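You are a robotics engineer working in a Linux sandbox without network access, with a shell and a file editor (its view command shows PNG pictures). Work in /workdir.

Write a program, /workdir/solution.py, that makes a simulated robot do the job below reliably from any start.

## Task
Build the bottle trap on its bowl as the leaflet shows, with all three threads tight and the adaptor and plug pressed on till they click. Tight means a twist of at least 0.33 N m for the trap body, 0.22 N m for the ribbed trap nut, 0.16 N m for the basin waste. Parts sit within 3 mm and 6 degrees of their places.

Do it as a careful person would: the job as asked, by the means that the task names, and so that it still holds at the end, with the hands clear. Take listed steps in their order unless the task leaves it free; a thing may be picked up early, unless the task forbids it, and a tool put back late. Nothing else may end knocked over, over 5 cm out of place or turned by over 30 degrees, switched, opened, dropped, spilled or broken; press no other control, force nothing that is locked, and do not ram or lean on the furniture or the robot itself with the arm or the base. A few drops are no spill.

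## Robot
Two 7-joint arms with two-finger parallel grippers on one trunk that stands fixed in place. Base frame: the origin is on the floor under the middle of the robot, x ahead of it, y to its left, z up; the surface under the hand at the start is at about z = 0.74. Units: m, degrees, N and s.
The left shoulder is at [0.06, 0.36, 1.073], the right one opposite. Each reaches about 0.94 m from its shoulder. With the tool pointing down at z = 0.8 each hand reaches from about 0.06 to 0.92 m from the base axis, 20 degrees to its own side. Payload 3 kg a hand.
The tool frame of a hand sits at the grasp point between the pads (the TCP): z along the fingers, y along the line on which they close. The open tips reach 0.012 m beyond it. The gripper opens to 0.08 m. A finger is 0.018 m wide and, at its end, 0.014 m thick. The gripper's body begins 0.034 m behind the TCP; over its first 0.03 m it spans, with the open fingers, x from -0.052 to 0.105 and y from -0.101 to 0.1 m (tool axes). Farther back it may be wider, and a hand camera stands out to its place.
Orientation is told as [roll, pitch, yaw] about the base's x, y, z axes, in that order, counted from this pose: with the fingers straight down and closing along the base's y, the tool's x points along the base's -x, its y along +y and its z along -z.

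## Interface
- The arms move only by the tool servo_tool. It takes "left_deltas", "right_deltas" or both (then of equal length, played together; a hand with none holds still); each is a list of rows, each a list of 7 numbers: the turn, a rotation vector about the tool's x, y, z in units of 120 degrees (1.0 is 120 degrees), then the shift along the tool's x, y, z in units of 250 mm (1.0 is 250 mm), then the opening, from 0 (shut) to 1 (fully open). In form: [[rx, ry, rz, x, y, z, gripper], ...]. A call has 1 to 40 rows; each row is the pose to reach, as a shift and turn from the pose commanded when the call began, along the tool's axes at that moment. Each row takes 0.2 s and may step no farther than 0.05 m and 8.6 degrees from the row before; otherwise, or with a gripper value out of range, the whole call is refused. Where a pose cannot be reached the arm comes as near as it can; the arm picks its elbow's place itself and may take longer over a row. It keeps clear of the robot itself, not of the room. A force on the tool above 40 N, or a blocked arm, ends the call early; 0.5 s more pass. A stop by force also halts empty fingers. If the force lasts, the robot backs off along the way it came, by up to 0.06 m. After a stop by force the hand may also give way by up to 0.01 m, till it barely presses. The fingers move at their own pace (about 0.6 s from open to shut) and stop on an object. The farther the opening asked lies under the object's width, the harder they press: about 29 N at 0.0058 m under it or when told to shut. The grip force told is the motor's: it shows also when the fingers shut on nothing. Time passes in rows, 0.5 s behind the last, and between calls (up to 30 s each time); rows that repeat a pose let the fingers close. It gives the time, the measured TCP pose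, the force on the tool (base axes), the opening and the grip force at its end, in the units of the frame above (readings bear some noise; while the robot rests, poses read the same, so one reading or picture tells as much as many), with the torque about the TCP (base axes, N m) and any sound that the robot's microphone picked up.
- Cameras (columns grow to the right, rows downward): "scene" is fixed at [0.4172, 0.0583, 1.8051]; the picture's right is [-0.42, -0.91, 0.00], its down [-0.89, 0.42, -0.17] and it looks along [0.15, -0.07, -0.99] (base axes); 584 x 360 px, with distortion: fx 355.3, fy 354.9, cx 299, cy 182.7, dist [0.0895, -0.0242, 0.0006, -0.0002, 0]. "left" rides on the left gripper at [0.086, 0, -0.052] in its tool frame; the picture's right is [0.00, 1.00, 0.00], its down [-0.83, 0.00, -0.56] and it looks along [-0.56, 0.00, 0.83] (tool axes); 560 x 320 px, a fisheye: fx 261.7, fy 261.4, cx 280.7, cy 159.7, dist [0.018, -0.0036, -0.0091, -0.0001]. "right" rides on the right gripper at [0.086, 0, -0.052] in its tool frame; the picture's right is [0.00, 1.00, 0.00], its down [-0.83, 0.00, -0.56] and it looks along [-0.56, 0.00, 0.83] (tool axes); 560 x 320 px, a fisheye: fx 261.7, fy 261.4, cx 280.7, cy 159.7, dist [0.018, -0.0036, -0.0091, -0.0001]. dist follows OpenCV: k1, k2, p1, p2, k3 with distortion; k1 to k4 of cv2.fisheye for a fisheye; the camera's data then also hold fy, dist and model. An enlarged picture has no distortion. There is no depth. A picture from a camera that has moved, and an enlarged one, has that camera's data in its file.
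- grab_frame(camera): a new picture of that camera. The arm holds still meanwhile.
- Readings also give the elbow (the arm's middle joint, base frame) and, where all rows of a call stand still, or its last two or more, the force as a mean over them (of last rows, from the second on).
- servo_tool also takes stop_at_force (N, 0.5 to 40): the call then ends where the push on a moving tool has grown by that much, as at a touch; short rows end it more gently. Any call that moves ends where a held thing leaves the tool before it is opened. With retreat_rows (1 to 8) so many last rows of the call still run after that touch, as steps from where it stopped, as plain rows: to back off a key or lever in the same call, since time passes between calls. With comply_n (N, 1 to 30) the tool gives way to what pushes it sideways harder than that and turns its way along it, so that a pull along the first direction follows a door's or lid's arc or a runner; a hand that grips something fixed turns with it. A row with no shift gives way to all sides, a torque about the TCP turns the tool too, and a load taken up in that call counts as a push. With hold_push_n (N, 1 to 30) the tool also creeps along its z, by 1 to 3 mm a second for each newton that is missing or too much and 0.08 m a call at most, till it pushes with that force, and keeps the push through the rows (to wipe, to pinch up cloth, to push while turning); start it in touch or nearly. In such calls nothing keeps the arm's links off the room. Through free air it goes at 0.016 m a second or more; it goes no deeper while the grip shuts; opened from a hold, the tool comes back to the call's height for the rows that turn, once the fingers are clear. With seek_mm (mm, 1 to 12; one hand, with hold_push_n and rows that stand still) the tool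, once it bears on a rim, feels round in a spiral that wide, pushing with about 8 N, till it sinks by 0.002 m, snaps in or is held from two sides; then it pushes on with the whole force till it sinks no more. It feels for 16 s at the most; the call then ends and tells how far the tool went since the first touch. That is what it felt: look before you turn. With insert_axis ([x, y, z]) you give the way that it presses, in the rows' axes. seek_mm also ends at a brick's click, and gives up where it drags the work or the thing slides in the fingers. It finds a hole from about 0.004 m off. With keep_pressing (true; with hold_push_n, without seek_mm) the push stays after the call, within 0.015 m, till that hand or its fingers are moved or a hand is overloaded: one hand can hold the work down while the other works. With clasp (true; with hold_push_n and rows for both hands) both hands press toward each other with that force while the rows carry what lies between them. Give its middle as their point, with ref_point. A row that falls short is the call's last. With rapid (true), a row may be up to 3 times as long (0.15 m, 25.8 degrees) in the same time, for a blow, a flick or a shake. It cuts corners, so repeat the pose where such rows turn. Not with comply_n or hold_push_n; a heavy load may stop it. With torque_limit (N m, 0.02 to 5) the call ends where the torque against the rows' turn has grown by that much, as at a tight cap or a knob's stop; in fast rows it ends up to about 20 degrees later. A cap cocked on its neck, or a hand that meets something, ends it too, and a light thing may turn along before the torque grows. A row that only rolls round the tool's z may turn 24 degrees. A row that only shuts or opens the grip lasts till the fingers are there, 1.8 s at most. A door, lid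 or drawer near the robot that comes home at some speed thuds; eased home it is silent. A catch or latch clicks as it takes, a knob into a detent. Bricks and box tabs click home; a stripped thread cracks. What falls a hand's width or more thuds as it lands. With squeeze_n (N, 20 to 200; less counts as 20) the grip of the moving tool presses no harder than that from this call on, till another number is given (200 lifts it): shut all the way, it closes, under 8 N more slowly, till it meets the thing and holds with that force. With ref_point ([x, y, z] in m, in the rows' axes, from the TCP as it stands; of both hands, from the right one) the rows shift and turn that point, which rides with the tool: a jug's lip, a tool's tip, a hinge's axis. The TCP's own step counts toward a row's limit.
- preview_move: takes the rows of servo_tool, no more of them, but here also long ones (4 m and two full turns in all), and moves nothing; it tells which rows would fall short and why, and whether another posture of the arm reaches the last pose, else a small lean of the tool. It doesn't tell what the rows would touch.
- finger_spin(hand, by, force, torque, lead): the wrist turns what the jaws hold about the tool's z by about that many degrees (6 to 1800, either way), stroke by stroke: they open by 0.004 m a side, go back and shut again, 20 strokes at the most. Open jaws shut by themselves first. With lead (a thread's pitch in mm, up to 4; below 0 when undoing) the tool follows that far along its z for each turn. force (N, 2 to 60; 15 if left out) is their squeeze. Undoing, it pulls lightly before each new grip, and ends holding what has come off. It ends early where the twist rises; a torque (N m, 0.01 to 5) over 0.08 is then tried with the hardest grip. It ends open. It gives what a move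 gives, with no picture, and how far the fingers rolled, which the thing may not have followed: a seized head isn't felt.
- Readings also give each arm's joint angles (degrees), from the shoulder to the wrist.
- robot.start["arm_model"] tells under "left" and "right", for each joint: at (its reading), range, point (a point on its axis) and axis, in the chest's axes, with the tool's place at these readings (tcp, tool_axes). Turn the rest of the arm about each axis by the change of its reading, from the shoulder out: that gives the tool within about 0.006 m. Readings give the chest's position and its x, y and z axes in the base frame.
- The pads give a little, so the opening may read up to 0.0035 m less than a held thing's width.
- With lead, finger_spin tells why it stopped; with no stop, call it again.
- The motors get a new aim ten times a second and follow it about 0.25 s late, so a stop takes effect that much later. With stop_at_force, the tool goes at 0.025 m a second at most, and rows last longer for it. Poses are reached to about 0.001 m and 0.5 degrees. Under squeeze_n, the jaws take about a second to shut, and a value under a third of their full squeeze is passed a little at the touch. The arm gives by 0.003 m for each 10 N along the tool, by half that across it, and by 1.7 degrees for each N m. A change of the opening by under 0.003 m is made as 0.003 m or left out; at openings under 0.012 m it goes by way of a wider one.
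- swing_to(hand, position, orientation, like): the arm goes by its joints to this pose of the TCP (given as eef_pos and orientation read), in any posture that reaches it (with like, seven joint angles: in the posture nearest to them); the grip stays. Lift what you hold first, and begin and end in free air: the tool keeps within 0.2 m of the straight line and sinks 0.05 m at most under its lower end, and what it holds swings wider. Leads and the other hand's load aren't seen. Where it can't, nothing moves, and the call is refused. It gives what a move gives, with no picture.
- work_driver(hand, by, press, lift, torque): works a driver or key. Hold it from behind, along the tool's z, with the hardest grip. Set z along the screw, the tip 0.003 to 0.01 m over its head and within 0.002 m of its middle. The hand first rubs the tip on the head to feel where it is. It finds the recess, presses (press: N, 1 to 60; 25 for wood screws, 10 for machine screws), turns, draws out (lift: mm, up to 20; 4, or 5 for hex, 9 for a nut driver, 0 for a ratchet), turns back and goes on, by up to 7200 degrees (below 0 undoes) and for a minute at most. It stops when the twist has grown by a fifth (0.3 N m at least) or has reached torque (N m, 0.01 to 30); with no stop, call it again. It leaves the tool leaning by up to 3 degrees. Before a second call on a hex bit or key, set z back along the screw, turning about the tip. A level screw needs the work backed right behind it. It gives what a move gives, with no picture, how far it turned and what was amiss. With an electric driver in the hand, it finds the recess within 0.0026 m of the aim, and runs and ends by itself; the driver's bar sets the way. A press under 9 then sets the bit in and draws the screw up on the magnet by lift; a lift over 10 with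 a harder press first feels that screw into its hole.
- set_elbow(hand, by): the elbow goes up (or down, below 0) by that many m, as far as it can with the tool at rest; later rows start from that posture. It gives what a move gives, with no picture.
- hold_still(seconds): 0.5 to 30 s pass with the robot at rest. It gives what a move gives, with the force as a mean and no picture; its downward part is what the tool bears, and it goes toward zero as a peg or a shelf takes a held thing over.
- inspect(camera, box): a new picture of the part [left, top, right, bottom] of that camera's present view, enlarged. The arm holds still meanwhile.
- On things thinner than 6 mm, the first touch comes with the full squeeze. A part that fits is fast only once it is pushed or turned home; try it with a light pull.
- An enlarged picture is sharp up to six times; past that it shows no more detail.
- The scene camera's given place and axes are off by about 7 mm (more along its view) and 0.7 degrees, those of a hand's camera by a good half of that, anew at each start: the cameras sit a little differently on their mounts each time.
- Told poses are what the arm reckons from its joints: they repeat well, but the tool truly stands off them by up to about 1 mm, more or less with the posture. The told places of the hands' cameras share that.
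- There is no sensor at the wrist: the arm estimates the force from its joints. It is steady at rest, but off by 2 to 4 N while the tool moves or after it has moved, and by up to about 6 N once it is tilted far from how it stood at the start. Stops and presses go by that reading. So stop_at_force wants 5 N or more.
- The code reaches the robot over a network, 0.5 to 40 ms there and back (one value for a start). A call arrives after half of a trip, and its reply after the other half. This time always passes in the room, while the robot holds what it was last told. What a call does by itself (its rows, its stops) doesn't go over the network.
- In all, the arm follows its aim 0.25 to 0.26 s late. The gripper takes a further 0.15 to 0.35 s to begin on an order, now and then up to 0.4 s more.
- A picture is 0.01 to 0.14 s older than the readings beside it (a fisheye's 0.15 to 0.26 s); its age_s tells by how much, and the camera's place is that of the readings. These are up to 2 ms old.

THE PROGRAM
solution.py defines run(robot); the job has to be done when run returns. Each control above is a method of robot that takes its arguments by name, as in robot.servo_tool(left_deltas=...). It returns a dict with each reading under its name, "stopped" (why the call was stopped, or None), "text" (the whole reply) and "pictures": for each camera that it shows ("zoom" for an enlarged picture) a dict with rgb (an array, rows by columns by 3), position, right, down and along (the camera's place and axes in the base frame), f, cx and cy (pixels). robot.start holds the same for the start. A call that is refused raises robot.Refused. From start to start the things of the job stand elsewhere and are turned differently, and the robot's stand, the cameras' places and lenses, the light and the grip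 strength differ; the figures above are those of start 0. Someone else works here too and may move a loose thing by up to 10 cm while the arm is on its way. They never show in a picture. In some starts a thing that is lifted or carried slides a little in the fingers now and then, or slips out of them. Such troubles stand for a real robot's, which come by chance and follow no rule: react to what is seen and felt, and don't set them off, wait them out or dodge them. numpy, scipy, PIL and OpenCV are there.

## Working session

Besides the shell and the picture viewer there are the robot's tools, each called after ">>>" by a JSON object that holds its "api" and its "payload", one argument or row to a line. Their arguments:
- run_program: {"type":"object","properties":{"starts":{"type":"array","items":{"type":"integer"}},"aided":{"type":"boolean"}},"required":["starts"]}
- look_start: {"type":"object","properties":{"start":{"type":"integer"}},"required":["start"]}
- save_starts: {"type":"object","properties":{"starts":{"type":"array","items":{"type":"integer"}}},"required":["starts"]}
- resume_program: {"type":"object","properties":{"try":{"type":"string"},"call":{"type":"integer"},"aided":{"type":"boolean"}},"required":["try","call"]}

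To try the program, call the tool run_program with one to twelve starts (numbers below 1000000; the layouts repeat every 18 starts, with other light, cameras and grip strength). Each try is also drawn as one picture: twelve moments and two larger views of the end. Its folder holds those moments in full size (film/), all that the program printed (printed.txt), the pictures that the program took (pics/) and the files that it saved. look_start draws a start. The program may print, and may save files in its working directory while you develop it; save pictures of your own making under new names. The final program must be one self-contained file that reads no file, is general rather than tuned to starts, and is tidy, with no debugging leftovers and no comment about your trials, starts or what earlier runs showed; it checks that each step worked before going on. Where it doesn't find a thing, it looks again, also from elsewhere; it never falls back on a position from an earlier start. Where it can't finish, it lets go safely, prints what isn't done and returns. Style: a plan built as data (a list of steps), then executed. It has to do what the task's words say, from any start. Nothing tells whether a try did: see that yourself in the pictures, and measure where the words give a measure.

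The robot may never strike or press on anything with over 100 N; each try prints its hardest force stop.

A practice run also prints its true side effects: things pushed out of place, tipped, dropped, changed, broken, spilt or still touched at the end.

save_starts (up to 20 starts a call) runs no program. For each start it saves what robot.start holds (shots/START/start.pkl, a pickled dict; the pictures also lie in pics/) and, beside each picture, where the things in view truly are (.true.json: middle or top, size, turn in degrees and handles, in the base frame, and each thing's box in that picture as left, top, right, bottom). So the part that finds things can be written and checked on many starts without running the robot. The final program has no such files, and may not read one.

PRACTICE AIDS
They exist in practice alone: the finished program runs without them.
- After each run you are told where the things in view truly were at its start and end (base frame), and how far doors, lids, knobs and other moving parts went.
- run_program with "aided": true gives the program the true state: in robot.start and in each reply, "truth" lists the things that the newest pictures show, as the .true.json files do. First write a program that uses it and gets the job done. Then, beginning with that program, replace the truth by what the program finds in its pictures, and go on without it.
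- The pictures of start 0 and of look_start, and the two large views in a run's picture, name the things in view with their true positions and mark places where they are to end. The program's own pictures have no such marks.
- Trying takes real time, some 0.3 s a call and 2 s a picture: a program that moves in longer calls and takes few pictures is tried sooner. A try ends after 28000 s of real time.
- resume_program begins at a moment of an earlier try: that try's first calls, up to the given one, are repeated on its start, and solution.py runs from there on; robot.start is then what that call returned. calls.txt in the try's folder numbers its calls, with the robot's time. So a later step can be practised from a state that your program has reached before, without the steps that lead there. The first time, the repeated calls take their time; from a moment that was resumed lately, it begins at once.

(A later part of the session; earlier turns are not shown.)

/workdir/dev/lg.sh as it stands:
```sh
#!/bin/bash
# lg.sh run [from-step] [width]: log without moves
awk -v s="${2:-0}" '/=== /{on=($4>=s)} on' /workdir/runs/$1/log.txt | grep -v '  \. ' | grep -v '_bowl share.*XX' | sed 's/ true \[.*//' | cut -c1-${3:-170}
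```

>>> {"api": "run_program", "payload": {
  "starts": [19,20,25,26],
  "aided": true
}}

```text
start 19: the program ran to its end; ended at 740 s after 304 calls; force stops 0; side effects: none; picture: runs/030_start19/film.png
truly, at the start (base frame, m): bowl seal middle [0.523, 0.2, 0.763], turned -90.0 degrees; dip tube middle [0.492, -0.069, 0.776], turned -79.0 degrees; inlet pipe middle [0.572, 0.093, 0.796], turned -134.0 degrees; cone seal middle [0.523, -0.2, 0.763], turned -90.0 degrees; slip ring middle [0.693, 0.1, 0.763], turned -90.0 degrees; trap body middle [0.704, -0.328, 0.778], turned 29.0 degrees; ribbed trap nut middle [0.6, -0.152, 0.762], turned -174.0 degrees; waste adaptor middle [0.453, -0.276, 0.77], turned 93.0 degrees; basin waste middle [0.653, 0.178, 0.776], turned 174.0 degrees; click plug middle [0.563, 0.393, 0.757], turned -34.0 degrees; trap bowl middle [0.633, -0.05, 0.778], turned -90.0 degrees; bottle trap board middle [0.598, -0.05, 0.759], turned -90.0 degrees; bottle trap leaflet middle [0.881, -0.017, 0.873], turned -91.0 degrees; white and blue tile middle [0.445, 0.23, 0.557], turned 1.0 degrees
truly, at the end (base frame, m): bowl seal middle [0.633, -0.05, 0.794], turned -72.0 degrees; dip tube middle [0.634, -0.05, 0.796], turned -88.0 degrees; inlet pipe middle [0.634, -0.05, 0.864], turned -135.0 degrees; cone seal middle [0.633, -0.05, 0.874], turned -89.0 degrees; slip ring middle [0.633, -0.051, 0.904], turned -95.0 degrees; trap body middle [0.633, -0.064, 0.834], turned -92.0 degrees; ribbed trap nut middle [0.6, -0.152, 0.762], turned -174.0 degrees; waste adaptor middle [0.453, -0.276, 0.77], turned 93.0 degrees; basin waste middle [0.653, 0.178, 0.776], turned 174.0 degrees; click plug middle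 [0.563, 0.393, 0.757], turned -34.0 degrees; trap bowl middle [0.633, -0.05, 0.778], turned -92.0 degrees; bottle trap board middle [0.598, -0.05, 0.759], turned -90.0 degrees; bottle trap leaflet middle [0.881, -0.017, 0.873], turned -91.0 degrees; mosaic border board middle [0.557, -0.05, 0.55], turned -90.0 degrees
While trying to put the slip ring onto the inlet pipe: the slip ring does not sit right.
While trying to put the slip ring onto the inlet pipe: the slip ring does not sit right.
While trying to put the slip ring onto the inlet pipe: the slip ring does not sit right.
While trying to put the slip ring onto the inlet pipe: the slip ring does not sit right.
While trying to put the slip ring onto the inlet pipe: the slip ring does not sit right.
MISHAP put the slip ring onto the inlet pipe the slip ring does not sit right
stopped early

start 20: the program ran to its end; ended at 1152 s after 452 calls; force stops 0; side effects: none; picture: runs/030_start20/film.png
truly, at the start (base frame, m): bowl seal middle [0.473, 0.2, 0.763], turned -90.0 degrees; dip tube middle [0.462, -0.021, 0.776], turned -166.0 degrees; inlet pipe middle [0.517, 0.087, 0.796], turned 90.0 degrees; cone seal middle [0.473, -0.2, 0.763], turned -90.0 degrees; slip ring middle [0.643, 0.1, 0.763], turned -90.0 degrees; trap body middle [0.661, -0.301, 0.778], turned 67.0 degrees; ribbed trap nut middle [0.671, -0.035, 0.762], turned 147.0 degrees; waste adaptor middle [0.484, -0.385, 0.77], turned 130.0 degrees; basin waste middle [0.595, 0.188, 0.776], turned -179.0 degrees; click plug middle [0.646, 0.264, 0.769], turned -3.0 degrees; trap bowl middle [0.583, -0.05, 0.778], turned -90.0 degrees; bottle trap board middle [0.548, -0.05, 0.759], turned -90.0 degrees; bottle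 trap leaflet middle [0.852, 0.039, 0.873], turned -91.0 degrees
truly, at the end (base frame, m): bowl seal middle [0.583, -0.05, 0.794], turned -92.0 degrees; dip tube middle [0.583, -0.05, 0.796], turned -165.0 degrees; inlet pipe middle [0.583, -0.05, 0.864], turned 92.0 degrees; cone seal middle [0.583, -0.05, 0.874], turned -96.0 degrees; slip ring middle [0.583, -0.05, 0.878], turned -96.0 degrees; trap body middle [0.583, -0.064, 0.833], turned -91.0 degrees; ribbed trap nut middle [0.583, -0.05, 0.873], turned -52.0 degrees; waste adaptor middle [0.583, -0.05, 0.908], turned 132.0 degrees; basin waste middle [0.583, -0.05, 0.936], turned -177.0 degrees; click plug middle [0.583, -0.05, 0.953], turned -3.0 degrees
While trying to put the trap body onto the dip tube: the fingers missed the trap body.
The bottle trap is built.

start 25: the program ran to its end; ended at 297 s after 120 calls; force stops 0; side effects: none; picture: runs/030_start25/film.png
truly, at the start (base frame, m): bowl seal middle [0.623, 0.25, 0.763], turned -90.0 degrees; dip tube middle [0.817, -0.084, 0.776], turned -39.0 degrees; inlet pipe middle [0.696, 0.076, 0.796], turned -14.0 degrees; cone seal middle [0.623, -0.15, 0.763], turned -90.0 degrees; slip ring middle [0.793, 0.15, 0.763], turned -90.0 degrees; trap body middle [0.762, -0.33, 0.778], turned -99.0 degrees; ribbed trap nut middle [0.544, 0.046, 0.76], turned 178.0 degrees; waste adaptor middle [0.689, -0.287, 0.77], turned -180.0 degrees; basin waste middle [0.696, 0.287, 0.776], turned 175.0 degrees; click plug middle [0.618, 0.382, 0.769], turned -54.0 degrees; bottle trap board middle [0.698, 0.0, 0.759], turned -90.0 degrees; trap bowl middle [0.733, 0.0, 0.778], turned -90.0 degrees
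truly, at the end (base frame, m): bowl seal middle [0.733, 0.0, 0.794], turned 167.0 degrees; dip tube middle [0.817, -0.084, 0.776], turned -39.0 degrees; inlet pipe middle [0.696, 0.076, 0.796], turned -14.0 degrees; cone seal middle [0.623, -0.15, 0.763], turned -90.0 degrees; slip ring middle [0.793, 0.15, 0.763], turned -90.0 degrees; trap body middle [0.762, -0.33, 0.778], turned -99.0 degrees; ribbed trap nut middle [0.544, 0.046, 0.76], turned 178.0 degrees; waste adaptor middle [0.689, -0.287, 0.77], turned -180.0 degrees; basin waste middle [0.696, 0.287, 0.776], turned 175.0 degrees; click plug middle [0.618, 0.382, 0.769], turned -54.0 degrees; trap bowl middle [0.733, 0.0, 0.778], turned -90.0 degrees; bottle trap board middle [0.698, 0.0, 0.759], turned -90.0 degrees; bottle trap leaflet middle [0.992, 0.06, 0.873], turned -89.0 degrees; setting grid middle [0.657, 0.0, 0.559], turned -90.0 degrees; mosaic border board middle [0.657, 0.0, 0.55], turned -90.0 degrees; cream and green tile middle [0.545, -0.2, 0.557], turned 180.0 degrees
truly, parts that move: bench leaf turns from 0 (shut) to 90 (open) degrees: -0 at the start, -0 to -0 on the way, -0 at the end
While trying to put the bowl seal onto the bowl: no hand can get over the bowl seal.
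While trying to put the bowl seal onto the bowl: no hand can get over the bowl seal.
While trying to put the bowl seal onto the bowl: no hand can get over the bowl seal.
While trying to put the bowl seal onto the bowl: no hand can get over the bowl seal.
While trying to put the bowl seal onto the bowl: no hand can get over the bowl seal.
MISHAP put the bowl seal onto the bowl no hand can get over the bowl seal
stopped early

start 26: the program ran to its end; ended at 1061 s after 451 calls; force stops 0; side effects: none; picture: runs/030_start26/film.png
truly, at the start (base frame, m): bowl seal middle [0.623, 0.1, 0.763], turned -90.0 degrees; dip tube middle [0.584, -0.015, 0.776], turned 165.0 degrees; inlet pipe middle [0.667, 0.003, 0.796], turned 98.0 degrees; cone seal middle [0.623, -0.3, 0.763], turned -90.0 degrees; slip ring middle [0.793, 0.0, 0.763], turned -90.0 degrees; trap body middle [0.691, -0.474, 0.778], turned -52.0 degrees; ribbed trap nut middle [0.66, -0.19, 0.762], turned 145.0 degrees; waste adaptor middle [0.57, -0.478, 0.77], turned 73.0 degrees; basin waste middle [0.574, 0.183, 0.776], turned 80.0 degrees; click plug middle [0.788, 0.157, 0.769], turned 17.0 degrees; trap bowl middle [0.733, -0.15, 0.778], turned -90.0 degrees; bottle trap board middle [0.698, -0.15, 0.759], turned -90.0 degrees; bottle trap leaflet middle [0.995, -0.169, 0.873], turned -87.0 degrees
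truly, at the end (base frame, m): bowl seal middle [0.733, -0.15, 0.794], turned -92.0 degrees; dip tube middle [0.733, -0.15, 0.796], turned 166.0 degrees; inlet pipe middle [0.734, -0.15, 0.864], turned 97.0 degrees; cone seal middle [0.733, -0.15, 0.874], turned -88.0 degrees; trap body middle [0.733, -0.164, 0.833], turned -92.0 degrees; ribbed trap nut middle [0.734, -0.15, 0.873], turned -48.0 degrees; waste adaptor middle [0.734, -0.15, 0.908], turned 62.0 degrees; basin waste middle [0.734, -0.15, 0.936], turned 83.0 degrees; click plug middle [0.734, -0.15, 0.953], turned 48.0 degrees
While trying to put the adaptor onto the inlet pipe: the adaptor slipped out of the fingers.
The bottle trap is built.
```

```bash
cd /workdir; cat /tmp/top.txt | sed -n '1,12p'; grep -h END runs/030*/log.txt; dev/lg.sh 030_start25 1 150 | head -30; dev/lg.sh 030_start19 7 150 | head -40
```

```text
top - 11:41:09 up  4:00,  0 users,  load average: 0.16, 0.74, 0.67
Tasks: 96 total, 1 running, 95 sleep, 0 d-sleep, 0 stopped, 0 zombie
%Cpu(s):  0.0 us,  0.0 sy,  0.0 ni, 95.2 id,  2.4 wa,  0.0 hi,  0.0 si,  2.4 st 
MiB Mem :   3984.7 total,   2986.2 free,    851.2 used,    369.1 buff/cache     
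MiB Swap:      0.0 total,      0.0 free,      0.0 used.   3133.5 avail Mem 

  PID USER      PR  NI    VIRT    RES    SHR S  %CPU  %MEM     TIME+ COMMAND
    1 root      10 -10   70584  17608   9960 S   5.0   0.4   0:33.83 process_a+
   15 root      20   0       0      0      0 I   5.0   0.0   0:00.80 rcu_preem+
    2 root      20   0       0      0      0 S   0.0   0.0   0:00.00 kthreadd
    3 root      20   0       0      0      0 S   0.0   0.0   0:00.00 pool_work+
    4 root       0 -20       0      0      0 I   0.0   0.0   0:00.00 kworker/R+
[304 740s] END real 1143s cpu 50s
[452 1152s] END real 2910s cpu 97s
[120 297s] END real 398s cpu 40s
[451 1061s] END real 2850s cpu 80s
[62 169s] === 1 put the bowl seal onto the bowl (try 0) real 250s cpu 36s
[62 169s] choose seal ('left', 0, -24.5, [-0.5, 0.87, 0.0])
[65 174s] ov032_seal share 0.93 moved [-0.2  0.5  0.5] err [-0.5  0.1 -0.2] tilt 0/0
[73 186s] ov033_seal share 0.89 moved [ 0.4 -0.8 -2.7] err [-0.9 -0.6  0.6] tilt 8/8
[80 205s] ov034_seal share 0.55 moved [1.9 0.9 3.2] err [-0.3  0.7 -0.2] tilt 8/8
[80 205s] ov035_bowl share 0.78 moved [ 0.   0.3 -0. ] err [-0.2  0.7 -0.5] tilt 0/0
[86 213s] ov036_seal share 0.90 moved [-0.3 -0.3  5.6] err [-0.5  0.5 -0.2] tilt 10/10
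[92 224s] MISHAP no hand can get over the bowl seal
[92 224s] === 1 put the bowl seal onto the bowl (try 1) real 330s cpu 39s
[99 246s] MISHAP no hand can get over the bowl seal
[99 246s] === 1 put the bowl seal onto the bowl (try 2) real 351s cpu 39s
[104 257s] MISHAP no hand can get over the bowl seal
[104 257s] === 1 put the bowl seal onto the bowl (try 3) real 360s cpu 39s
[109 267s] MISHAP no hand can get over the bowl seal
[109 267s] === 1 put the bowl seal onto the bowl (try 4) real 369s cpu 40s
[114 277s] MISHAP no hand can get over the bowl seal
[114 277s] === 1 put the bowl seal onto the bowl (try 5) real 379s cpu 40s
[120 297s] MISHAP no hand can get over the bowl seal
[120 297s] END real 398s cpu 40s
[157 403s] === 7 put the cone seal onto the inlet pipe (try 0) real 693s cpu 40s
[157 403s] choose cone ('left', 0, 16.6, [-0.5, 0.87, 0.0])
[161 418s] ov049_cone share 0.98 moved [ 0.8  0.  -0.4] err [0.5 0.2 0.1] tilt 0/0
[169 433s] ov050_cone share 0.80 moved [ 1.1 -0.6 -0.8] err [ 0.7  0.3 -0.2] tilt 1/1
[169 433s] ov051_pipe share 0.72 moved [ 0.5  0.3 -0. ] err [ 1.1 -0.2 -0.8] tilt 0/0
[175 441s] ov052_cone share 0.85 moved [-0.7 -0.8  0.3] err [0.5 0.  0.9] tilt 1/0
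[175 441s] done: err [0.5 0.  0.9] tilt 0/0
[175 441s] === 8 put the slip ring onto the inlet pipe (try 0) real 757s cpu 43s
[175 441s] choose slip ('left', 0, 0, [0.0, 1.0, 0.0])
[178 447s] ov053_slip share 0.90 moved [-0.6 -0.1  0.2] err [0.2 0.3 0.1] tilt 1/0
[184 459s] ov054_slip share 0.73 moved [ 2.5 -0.5  0.3] err [ 2.2  0.7 -1.9] tilt 3/4
[184 459s] ov055_slip share 0.31 moved [ 0.1 -0.2  0. ] err [-0.2  0.9 -2.2] tilt 0/4
[184 459s] ov056_pipe share 0.69 moved [-0. -1.  0.] err [ 1.1 -0.1 -0.7] tilt 0/0
[190 468s] ov057_slip share 0.88 moved [-1.3 -0.  26.4] err [-0.7  0.7  1.2] tilt 16/19
[208 505s] ov058_slip share 0.90 moved [-0.5 -0.4 24.1] err [ 1.   0.2 -1.2] tilt 23/23
[208 505s] MISHAP the slip ring does not sit right
[208 505s] === 8 put the slip ring onto the inlet pipe (try 1) real 839s cpu 47s
[227 550s] ov059_slip share 0.89 moved [-0.2  0.1 24.2] err [ 1.2  0.7 -1.1] tilt 23/23
[227 550s] MISHAP the slip ring does not sit right
[227 550s] === 8 put the slip ring onto the inlet pipe (try 2) real 896s cpu 47s
[246 600s] ov060_slip share 0.94 moved [-1.3 -0.2 24.2] err [ 0.2  0.4 -1.1] tilt 23/23
[246 600s] MISHAP the slip ring does not sit right
[246 600s] === 8 put the slip ring onto the inlet pipe (try 3) real 960s cpu 48s
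[264 639s] ov061_slip share 0.89 moved [-0.5 -0.  24.7] err [ 1.   0.6 -0.6] tilt 22/23
[264 639s] MISHAP the slip ring does not sit right
[264 639s] === 8 put the slip ring onto the inlet pipe (try 4) real 1014s cpu 49s
[283 685s] ov062_slip share 0.90 moved [-0.5  1.  23.8] err [-0.1  1.6 -1.5] tilt 23/22
[283 685s] MISHAP the slip ring does not sit right
[283 685s] === 8 put the slip ring onto the inlet pipe (try 5) real 1069s cpu 49s
[304 740s] ov063_slip share 0.91 moved [ 0.  -0.2 24.6] err [ 0.5  0.3 -0.7] tilt 23/23
[304 740s] MISHAP the slip ring does not sit right
[304 740s] END real 1143s cpu 50s
```

```bash
cd /workdir && ls && wc -l src/* && cat build.sh && cat dev/cfg.json
```

```text
__pycache__
base0.py
base1.py
build.sh
dev
last.sh
m1.py
mont.py
pics
runs
shots
solution.py
src
start0
view
  225 src/a_geometry.py
   61 src/b_parts.py
  250 src/c_vision.py
  218 src/d_arms.py
  150 src/e_bench.py
  546 src/f_job.py
  178 src/g_plan.py
 1628 total
#!/bin/bash
# build.sh [dev]: concatenates src/*.py (+ dev/tail.py) into solution.py
cd /workdir; python3 - "$@" <<'P'
import glob,sys
fs=sorted(glob.glob('src/[a-z]_*.py'))+(['dev/'+a+'.py' for a in sys.argv[1:]])
open('solution.py','w').write('\n\n\n'.join(open(f).read().strip('\n') for f in fs)+'\n')
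P
python3 -m py_compile solution.py && wc -l solution.py; python3 -m pyflakes solution.py 2>/dev/null | head
{"mishaps":6,"keep":1}
```

```bash
cd /workdir && cat src/a_geometry.py src/b_parts.py
```

```text
from collections import Counter
from contextlib import suppress
from copy import copy
from dataclasses import dataclass, replace
from functools import lru_cache

import cv2
import numpy as np
from scipy.optimize import least_squares
from scipy.spatial.transform import Rotation

# ---------------------------------------------------------------- poses (4 x 4, metres)

MM = 0.001
UP = np.array([0.0, 0.0, 1.0])


def shift(*offset):
    pose = np.eye(4)
    pose[:3, 3] = offset
    return pose


def turn(axis, degrees):
    pose = np.eye(4)
    pose[:3, :3] = Rotation.from_euler(axis, degrees, degrees=True).as_matrix()
    return pose


DOWN = turn("y", 180)


def twist(six):
    """The pose made of a shift and a rotation vector."""
    pose = shift(*six[:3])
    pose[:3, :3] = Rotation.from_rotvec(six[3:]).as_matrix()
    return pose


def untwist(pose):
    return np.r_[pose[:3, 3], Rotation.from_matrix(pose[:3, :3]).as_rotvec()]


def inverse(pose):
    return np.linalg.inv(pose)


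def apply(pose, points):
    return points @ pose[:3, :3].T + pose[:3, 3]


def moved_to(pose, position):
    pose = pose.copy()
    pose[:3, 3] = position
    return pose


def raised(pose, height):
    return shift(0, 0, height) @ pose


def aligned(pose, target):
    """The pose moved onto the target's axis and foot with the least turn."""
    swing = Rotation.align_vectors([target[:3, 2]], [pose[:3, 2]])[0].as_rotvec()
    return moved_to(twist([0, 0, 0, *swing]) @ pose, target[:3, 3])


def upright(pose, point):
    """The pose set straight up about a point of its own."""
    return aligned(pose, shift(*apply(pose, point) - point))


def apart(first, second):
    """The distance and the degrees between two poses."""
    change = untwist(inverse(first) @ second)
    return length(change[:3]), np.degrees(length(change[3:]))


def near(first, second, distance, degrees):
    return all(np.less(apart(first, second), (distance, degrees)))


def between(first, second, share):
    return first @ twist(share * untwist(inverse(first) @ second))


def length(vectors):
    return np.linalg.norm(vectors, axis=-1)


def unit(vectors):
    return vectors / np.maximum(length(vectors), 1e-12)[..., None]


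def tilt(pose):
    """Degrees between a pose's z axis and the vertical."""
    return np.degrees(np.arccos(np.clip(pose[2, 2], -1, 1)))


def lattice(*axes):
    return np.stack(np.meshgrid(*axes, indexing="ij"), -1).reshape(-1, len(axes))


def span(start, end, step):
    """Evenly spread values or points from start to end, no farther apart than step."""
    return np.linspace(start, end, 1 + int(np.ceil(np.linalg.norm(np.subtract(end, start)) / step)))


# ---------------------------------------------------------------- shapes (given in mm)

class Lathe:
    """A solid of revolution, from the corners (radius, height) of its cross-section."""
    GRAIN = 0.1 * MM

    def __init__(self, *section, place=np.eye(4)):
        self.section, self.place = np.array(section) * MM, place
        self.sides = list(zip(self.section, np.roll(self.section, -1, 0)))
        cut = np.zeros((1000, 400), np.uint8)
        cv2.fillPoly(cut, [np.int32(np.round(self.section / self.GRAIN)) + (0, 20)], 1)
        self.core = cv2.erode(cut, np.ones((5, 5))) > 0
        rings = np.vstack([span(a, b, 3 * MM) for a, b in self.sides])
        self.skin = apply(place, np.vstack([self.circle(r, z)[0] for r, z in rings]))
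        self.rims = [self.circle(r, z) for r, z in self.section if r > 0]

    @staticmethod
    def circle(radius, height):
        count = 1 + int(2 * np.pi * radius / (2.5 * MM))
        angle = 2 * np.pi * np.arange(count) / count
        cos, sin = np.cos(angle), np.sin(angle)
        return np.c_[radius * cos, radius * sin, np.full(count, height)], np.c_[-sin, cos, 0 * cos]

    def contains(self, points):
        x, y, z = (apply(inverse(self.place), points) / self.GRAIN).T
        return self.core[np.clip(z + 20.5, 0, 999).astype(int), np.minimum(np.hypot(x, y) + 0.5, 399).astype(int)].T

    def lines(self, eye):
        """Points and directions of the rims and of the outline as seen from eye."""
        x, y, z = apply(inverse(self.place), eye)
        lines = list(self.rims)
        for (r0, z0), (r1, z1) in self.sides:
            if z1 - z0 > 3 * MM:
                cosine = (r0 + (z - z0) * (r1 - r0) / (z1 - z0)) / max(np.hypot(x, y), MM)
                for angle in np.arctan2(y, x) + np.arccos([cosine] if abs(cosine) < 1 else []) * [[1], [-1]]:
                    for cos, sin in zip(np.cos(angle), np.sin(angle)):
                        lines.append(segment([r0 * cos, r0 * sin, z0], [r1 * cos, r1 * sin, z1], 2 * MM))
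        points, directions = map(np.vstack, zip(*lines))
        return apply(self.place, points), directions @ self.place[:3, :3].T


class Box:
    """A block between two corners."""

    def __init__(self, low, high, place=np.eye(4), grain=3):
        self.low, self.high, self.place = np.array(low) * MM, np.array(high) * MM, place
        corners = lattice(*zip(self.low, self.high))
        step = max(3 * MM, length(self.high - self.low) / 60)
        edges = [segment(a, b, step) for a in corners for b in corners if (b > a).sum() == (b != a).sum() == 1]
        self.edges = [np.vstack(part) for part in zip(*edges)]
        points = lattice(*(span(a, b, grain * MM) for a, b in zip(self.low, self.high)))
        self.skin = apply(place, points[((points == self.low) | (points == self.high)).any(1)])

    def contains(self, points):
        points = apply(inverse(self.place), points)
        return ((points > self.low + 0.2 * MM) & (points < self.high - 0.2 * MM)).all(-1)

    def lines(self, eye):
        return apply(self.place, self.edges[0]), self.edges[1] @ self.place[:3, :3].T


def segment(start, end, step):
    points = span(start, end, step)
    return (points[1:] + points[:-1]) / 2, unit(np.diff(points, axis=0))


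class Shape:
    """A rigid thing made of solids. Its origin is the middle of its foot."""
    RAY = np.cumsum(np.geomspace(0.4, 4.5, 64)) * MM

    def __init__(self, *solids):
        self.solids = solids
        self.skin = np.vstack([solid.skin for solid in solids])
        self.height = solids[0].skin[:, 2].max()
        self.middle = UP * self.height / 2
        self.radius = length(self.skin - self.middle).max()
        self.round = len(solids) == 1
        self.sketches = {}

    def resting(self, leaning):
        """Poses on a level surface through the origin: each stable one, and with leaning also slanted ones."""
        radii, heights = self.solids[0].section.T

        def stance(slant):
            return np.max(radii * np.sin(np.radians(slant)) - (heights - self.middle[2]) * np.cos(np.radians(slant)))

        slants = [0, 180] + [a for a in range(1, 180) if stance(a - 1) > stance(a) <= stance(a + 1)] + leaning
        poses = []
        for slant in slants:
            rolls = [0] if self.round or slant in (0, 180) else [-80, 80]
            for bearing in range(0, 360, 360 if self.round and slant in (0, 180) else 15):
                poses += [shift(0, 0, stance(slant)) @ turn("z", bearing) @ turn("y", slant) @ turn("z", roll)
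                          @ shift(*-self.middle) for roll in rolls]
        return poses

    def hides(self, points, eye):
        """Which points this shape covers from eye."""
        rays = unit(eye - points)
        begin = np.maximum(((self.middle - points) * rays).sum(1) - self.radius, 0)
        probes = points[:, None] + rays[:, None] * (begin[:, None] + self.RAY)[..., None]
        return np.any([solid.contains(probes).any(1) for solid in self.solids], axis=0)

    def edges(self, eye):
        points, directions = map(np.vstack, zip(*(solid.lines(eye) for solid in self.solids)))
        seen = ~self.hides(points, eye)
        return points[seen], directions[seen]

    def sketch(self, eye):
        """A thinned set of edges, shared between similar views."""
        x, y, z = eye - self.middle
        bearing = np.degrees(np.arctan2(y, x))
        key = (0 if self.round else 10 * round(bearing / 10), 4 * round(np.degrees(np.arctan2(np.hypot(x, y), z)) / 4),
               2 ** (round(2 * np.log2(length(eye - self.middle))) / 2))
        if key not in self.sketches:
            edges = self.edges(self.middle + (turn("z", key[0]) @ turn("y", key[1]))[:3, 2] * key[2])
            self.sketches[key] = [part[::1 + len(part) // 130] for part in edges]
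        return [apply(turn("z", bearing if self.round else 0), part) for part in self.sketches[key]]
# ---------------------------------------------------------------- the kit

TABLE = 0.74
WHITE = (-0.45, -0.4, 0.04), (2, 0.06, 0.5)
GREY = (-1.4, -0.4, 0.06), (0.25, 0.06, 0.5)
BLACK = (-3, -0.4, -0.1), (-0.4, 0.15, 0.6)
CHROME = (-0.9, -0.4, 0.05), (2, 0.06, 0.6)
BLUE = (-1.5, -1.5, 0.35), (1, -0.15, 2)
RED = (-1.5, 0.25, -0.4), (1, 2, 0.4)


@dataclass(frozen=True)
class Part:
    """tint bounds its lightness, redness and blueness against the board. top and foot are the bands
    (radius, height in mm) that the jaws take from either end; a ring is pinched at the radius wall.
    A part with no foot band is the same either way up."""
    title: str
    tint: tuple
    shape: Shape
    top: tuple = None
    foot: tuple = None
    wall: float = None

    def looks_like(self, tints):
        return ((self.tint[0] < tints) & (tints < self.tint[1])).all(-1)


PARTS = {
    "bowl": Part("bowl", WHITE, Shape(Lathe((21.5, 12), (27, 12.5), (27, 39.4), (24, 39.4), (24, 51), (21.5, 51)))),
    "cone": Part("cone seal", BLUE, Shape(Lathe((17.4, 0), (19, 0), (20, 5.1), (16.5, 5.1), (16.5, 0.9))), wall=16.6),
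    "slip": Part("slip ring", RED, Shape(Lathe((17.1, 0), (19.9, 0), (19.9, 3.7), (17, 3.7), (16.1, 1.3))),
                 top=(20, 3.5), wall=16.6),
    "adaptor": Part("adaptor", BLACK, Shape(Lathe(
        (16.3, 0), (21, 0), (21, 21.5), (24.4, 21.5), (24.4, 35.1), (20, 35.1), (20, 21.7), (12.9, 21.7), (12.9, 18.1),
        (16.3, 18.1))), top=(24.4, 28), foot=(21, 6)),
    "seal": Part("bowl seal", BLACK, Shape(Lathe((24.3, 0.2), (28, 0.2), (28, 2.5), (24.3, 2.5))), wall=24.5),
    "pipe": Part("inlet pipe", WHITE, Shape(Lathe((13.9, 0), (16.1, 0), (16.1, 87.1), (13.9, 87.1))), top=(16, 73)),
    "body": Part("trap body", WHITE, Shape(
        Lathe((25.5, 0), (28.4, 0), (28.4, 14.1), (27.6, 14.1), (27.6, 52), (20, 60), (20, 75.9), (17.3, 75.9),
              (17.3, 59.2), (25.5, 51)),
        Lathe((14, 22), (16.6, 22), (16.6, 42), (19.3, 42), (19.3, 56), (15.7, 56), (15.7, 44.3), (14, 44.3),
              place=shift(0, 0, 0.035) @ turn("y", 90))), top=(20, 70), foot=(28.4, 5)),
    "dip": Part("dip tube", GREY, Shape(Lathe(
        (10.6, 0), (13, 0), (13, 32), (23.5, 32), (23.5, 33.8), (16, 33.8), (16, 47.5), (12.5, 47.5), (12.5, 34.4),
        (10.6, 34.4))), top=(16, 45.5), foot=(13, 8)),
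    "waste": Part("basin waste", CHROME, Shape(Lathe(
        (17.6, 0), (20.2, 0), (20.2, 45.7), (29.1, 45.7), (29.1, 47.1), (19, 47.1), (17.6, 44.1))),
        top=(29.1, 45), foot=(20.2, 8)),
    "nut": Part("trap nut", WHITE, Shape(Lathe(
        (20.9, 0), (24.5, 0), (24.5, 18.7), (16.2, 18.7), (16.2, 17), (20.9, 17))), top=(24.4, 15), foot=(24.4, 4)),
    "plug": Part("plug", CHROME, Shape(Lathe(
        (0, 0), (6.3, 0), (6.3, 23.8), (26, 23.8), (26, 30.9), (23.5, 33.5), (0, 33.5))), top=(26, 32), foot=(6.3, 8)),
}

# The board's origin is the foot of its bowl. Each ring is laid out on a peg.
BOARD = Shape(Box((-183, -430, -12), (113, 430, 0)), Box((-183, 423, 0), (113, 430, 9)),
              Box((-183, -430, 0), (113, -423, 9)), Box((-50, 325, 0), (-10, 365, 27)))
PEGS = [Lathe((0, 0), (base, 0), (base, 9), (boss, 9), (boss, 12.4), (0, 12.4), place=shift(x * MM, y * MM, 0))
        for x, y, base, boss in ((-110, 250, 25.8, 22.4), (-110, -150, 17.8, 15), (60, 150, 17.8, 15))]
SOCKET = Lathe((27, 0), (36, 0), (36, 10), (27, 10))
LEAFLET = Box((-8, -218, 0), (8, 218, 315), place=turn("y", 30))
```

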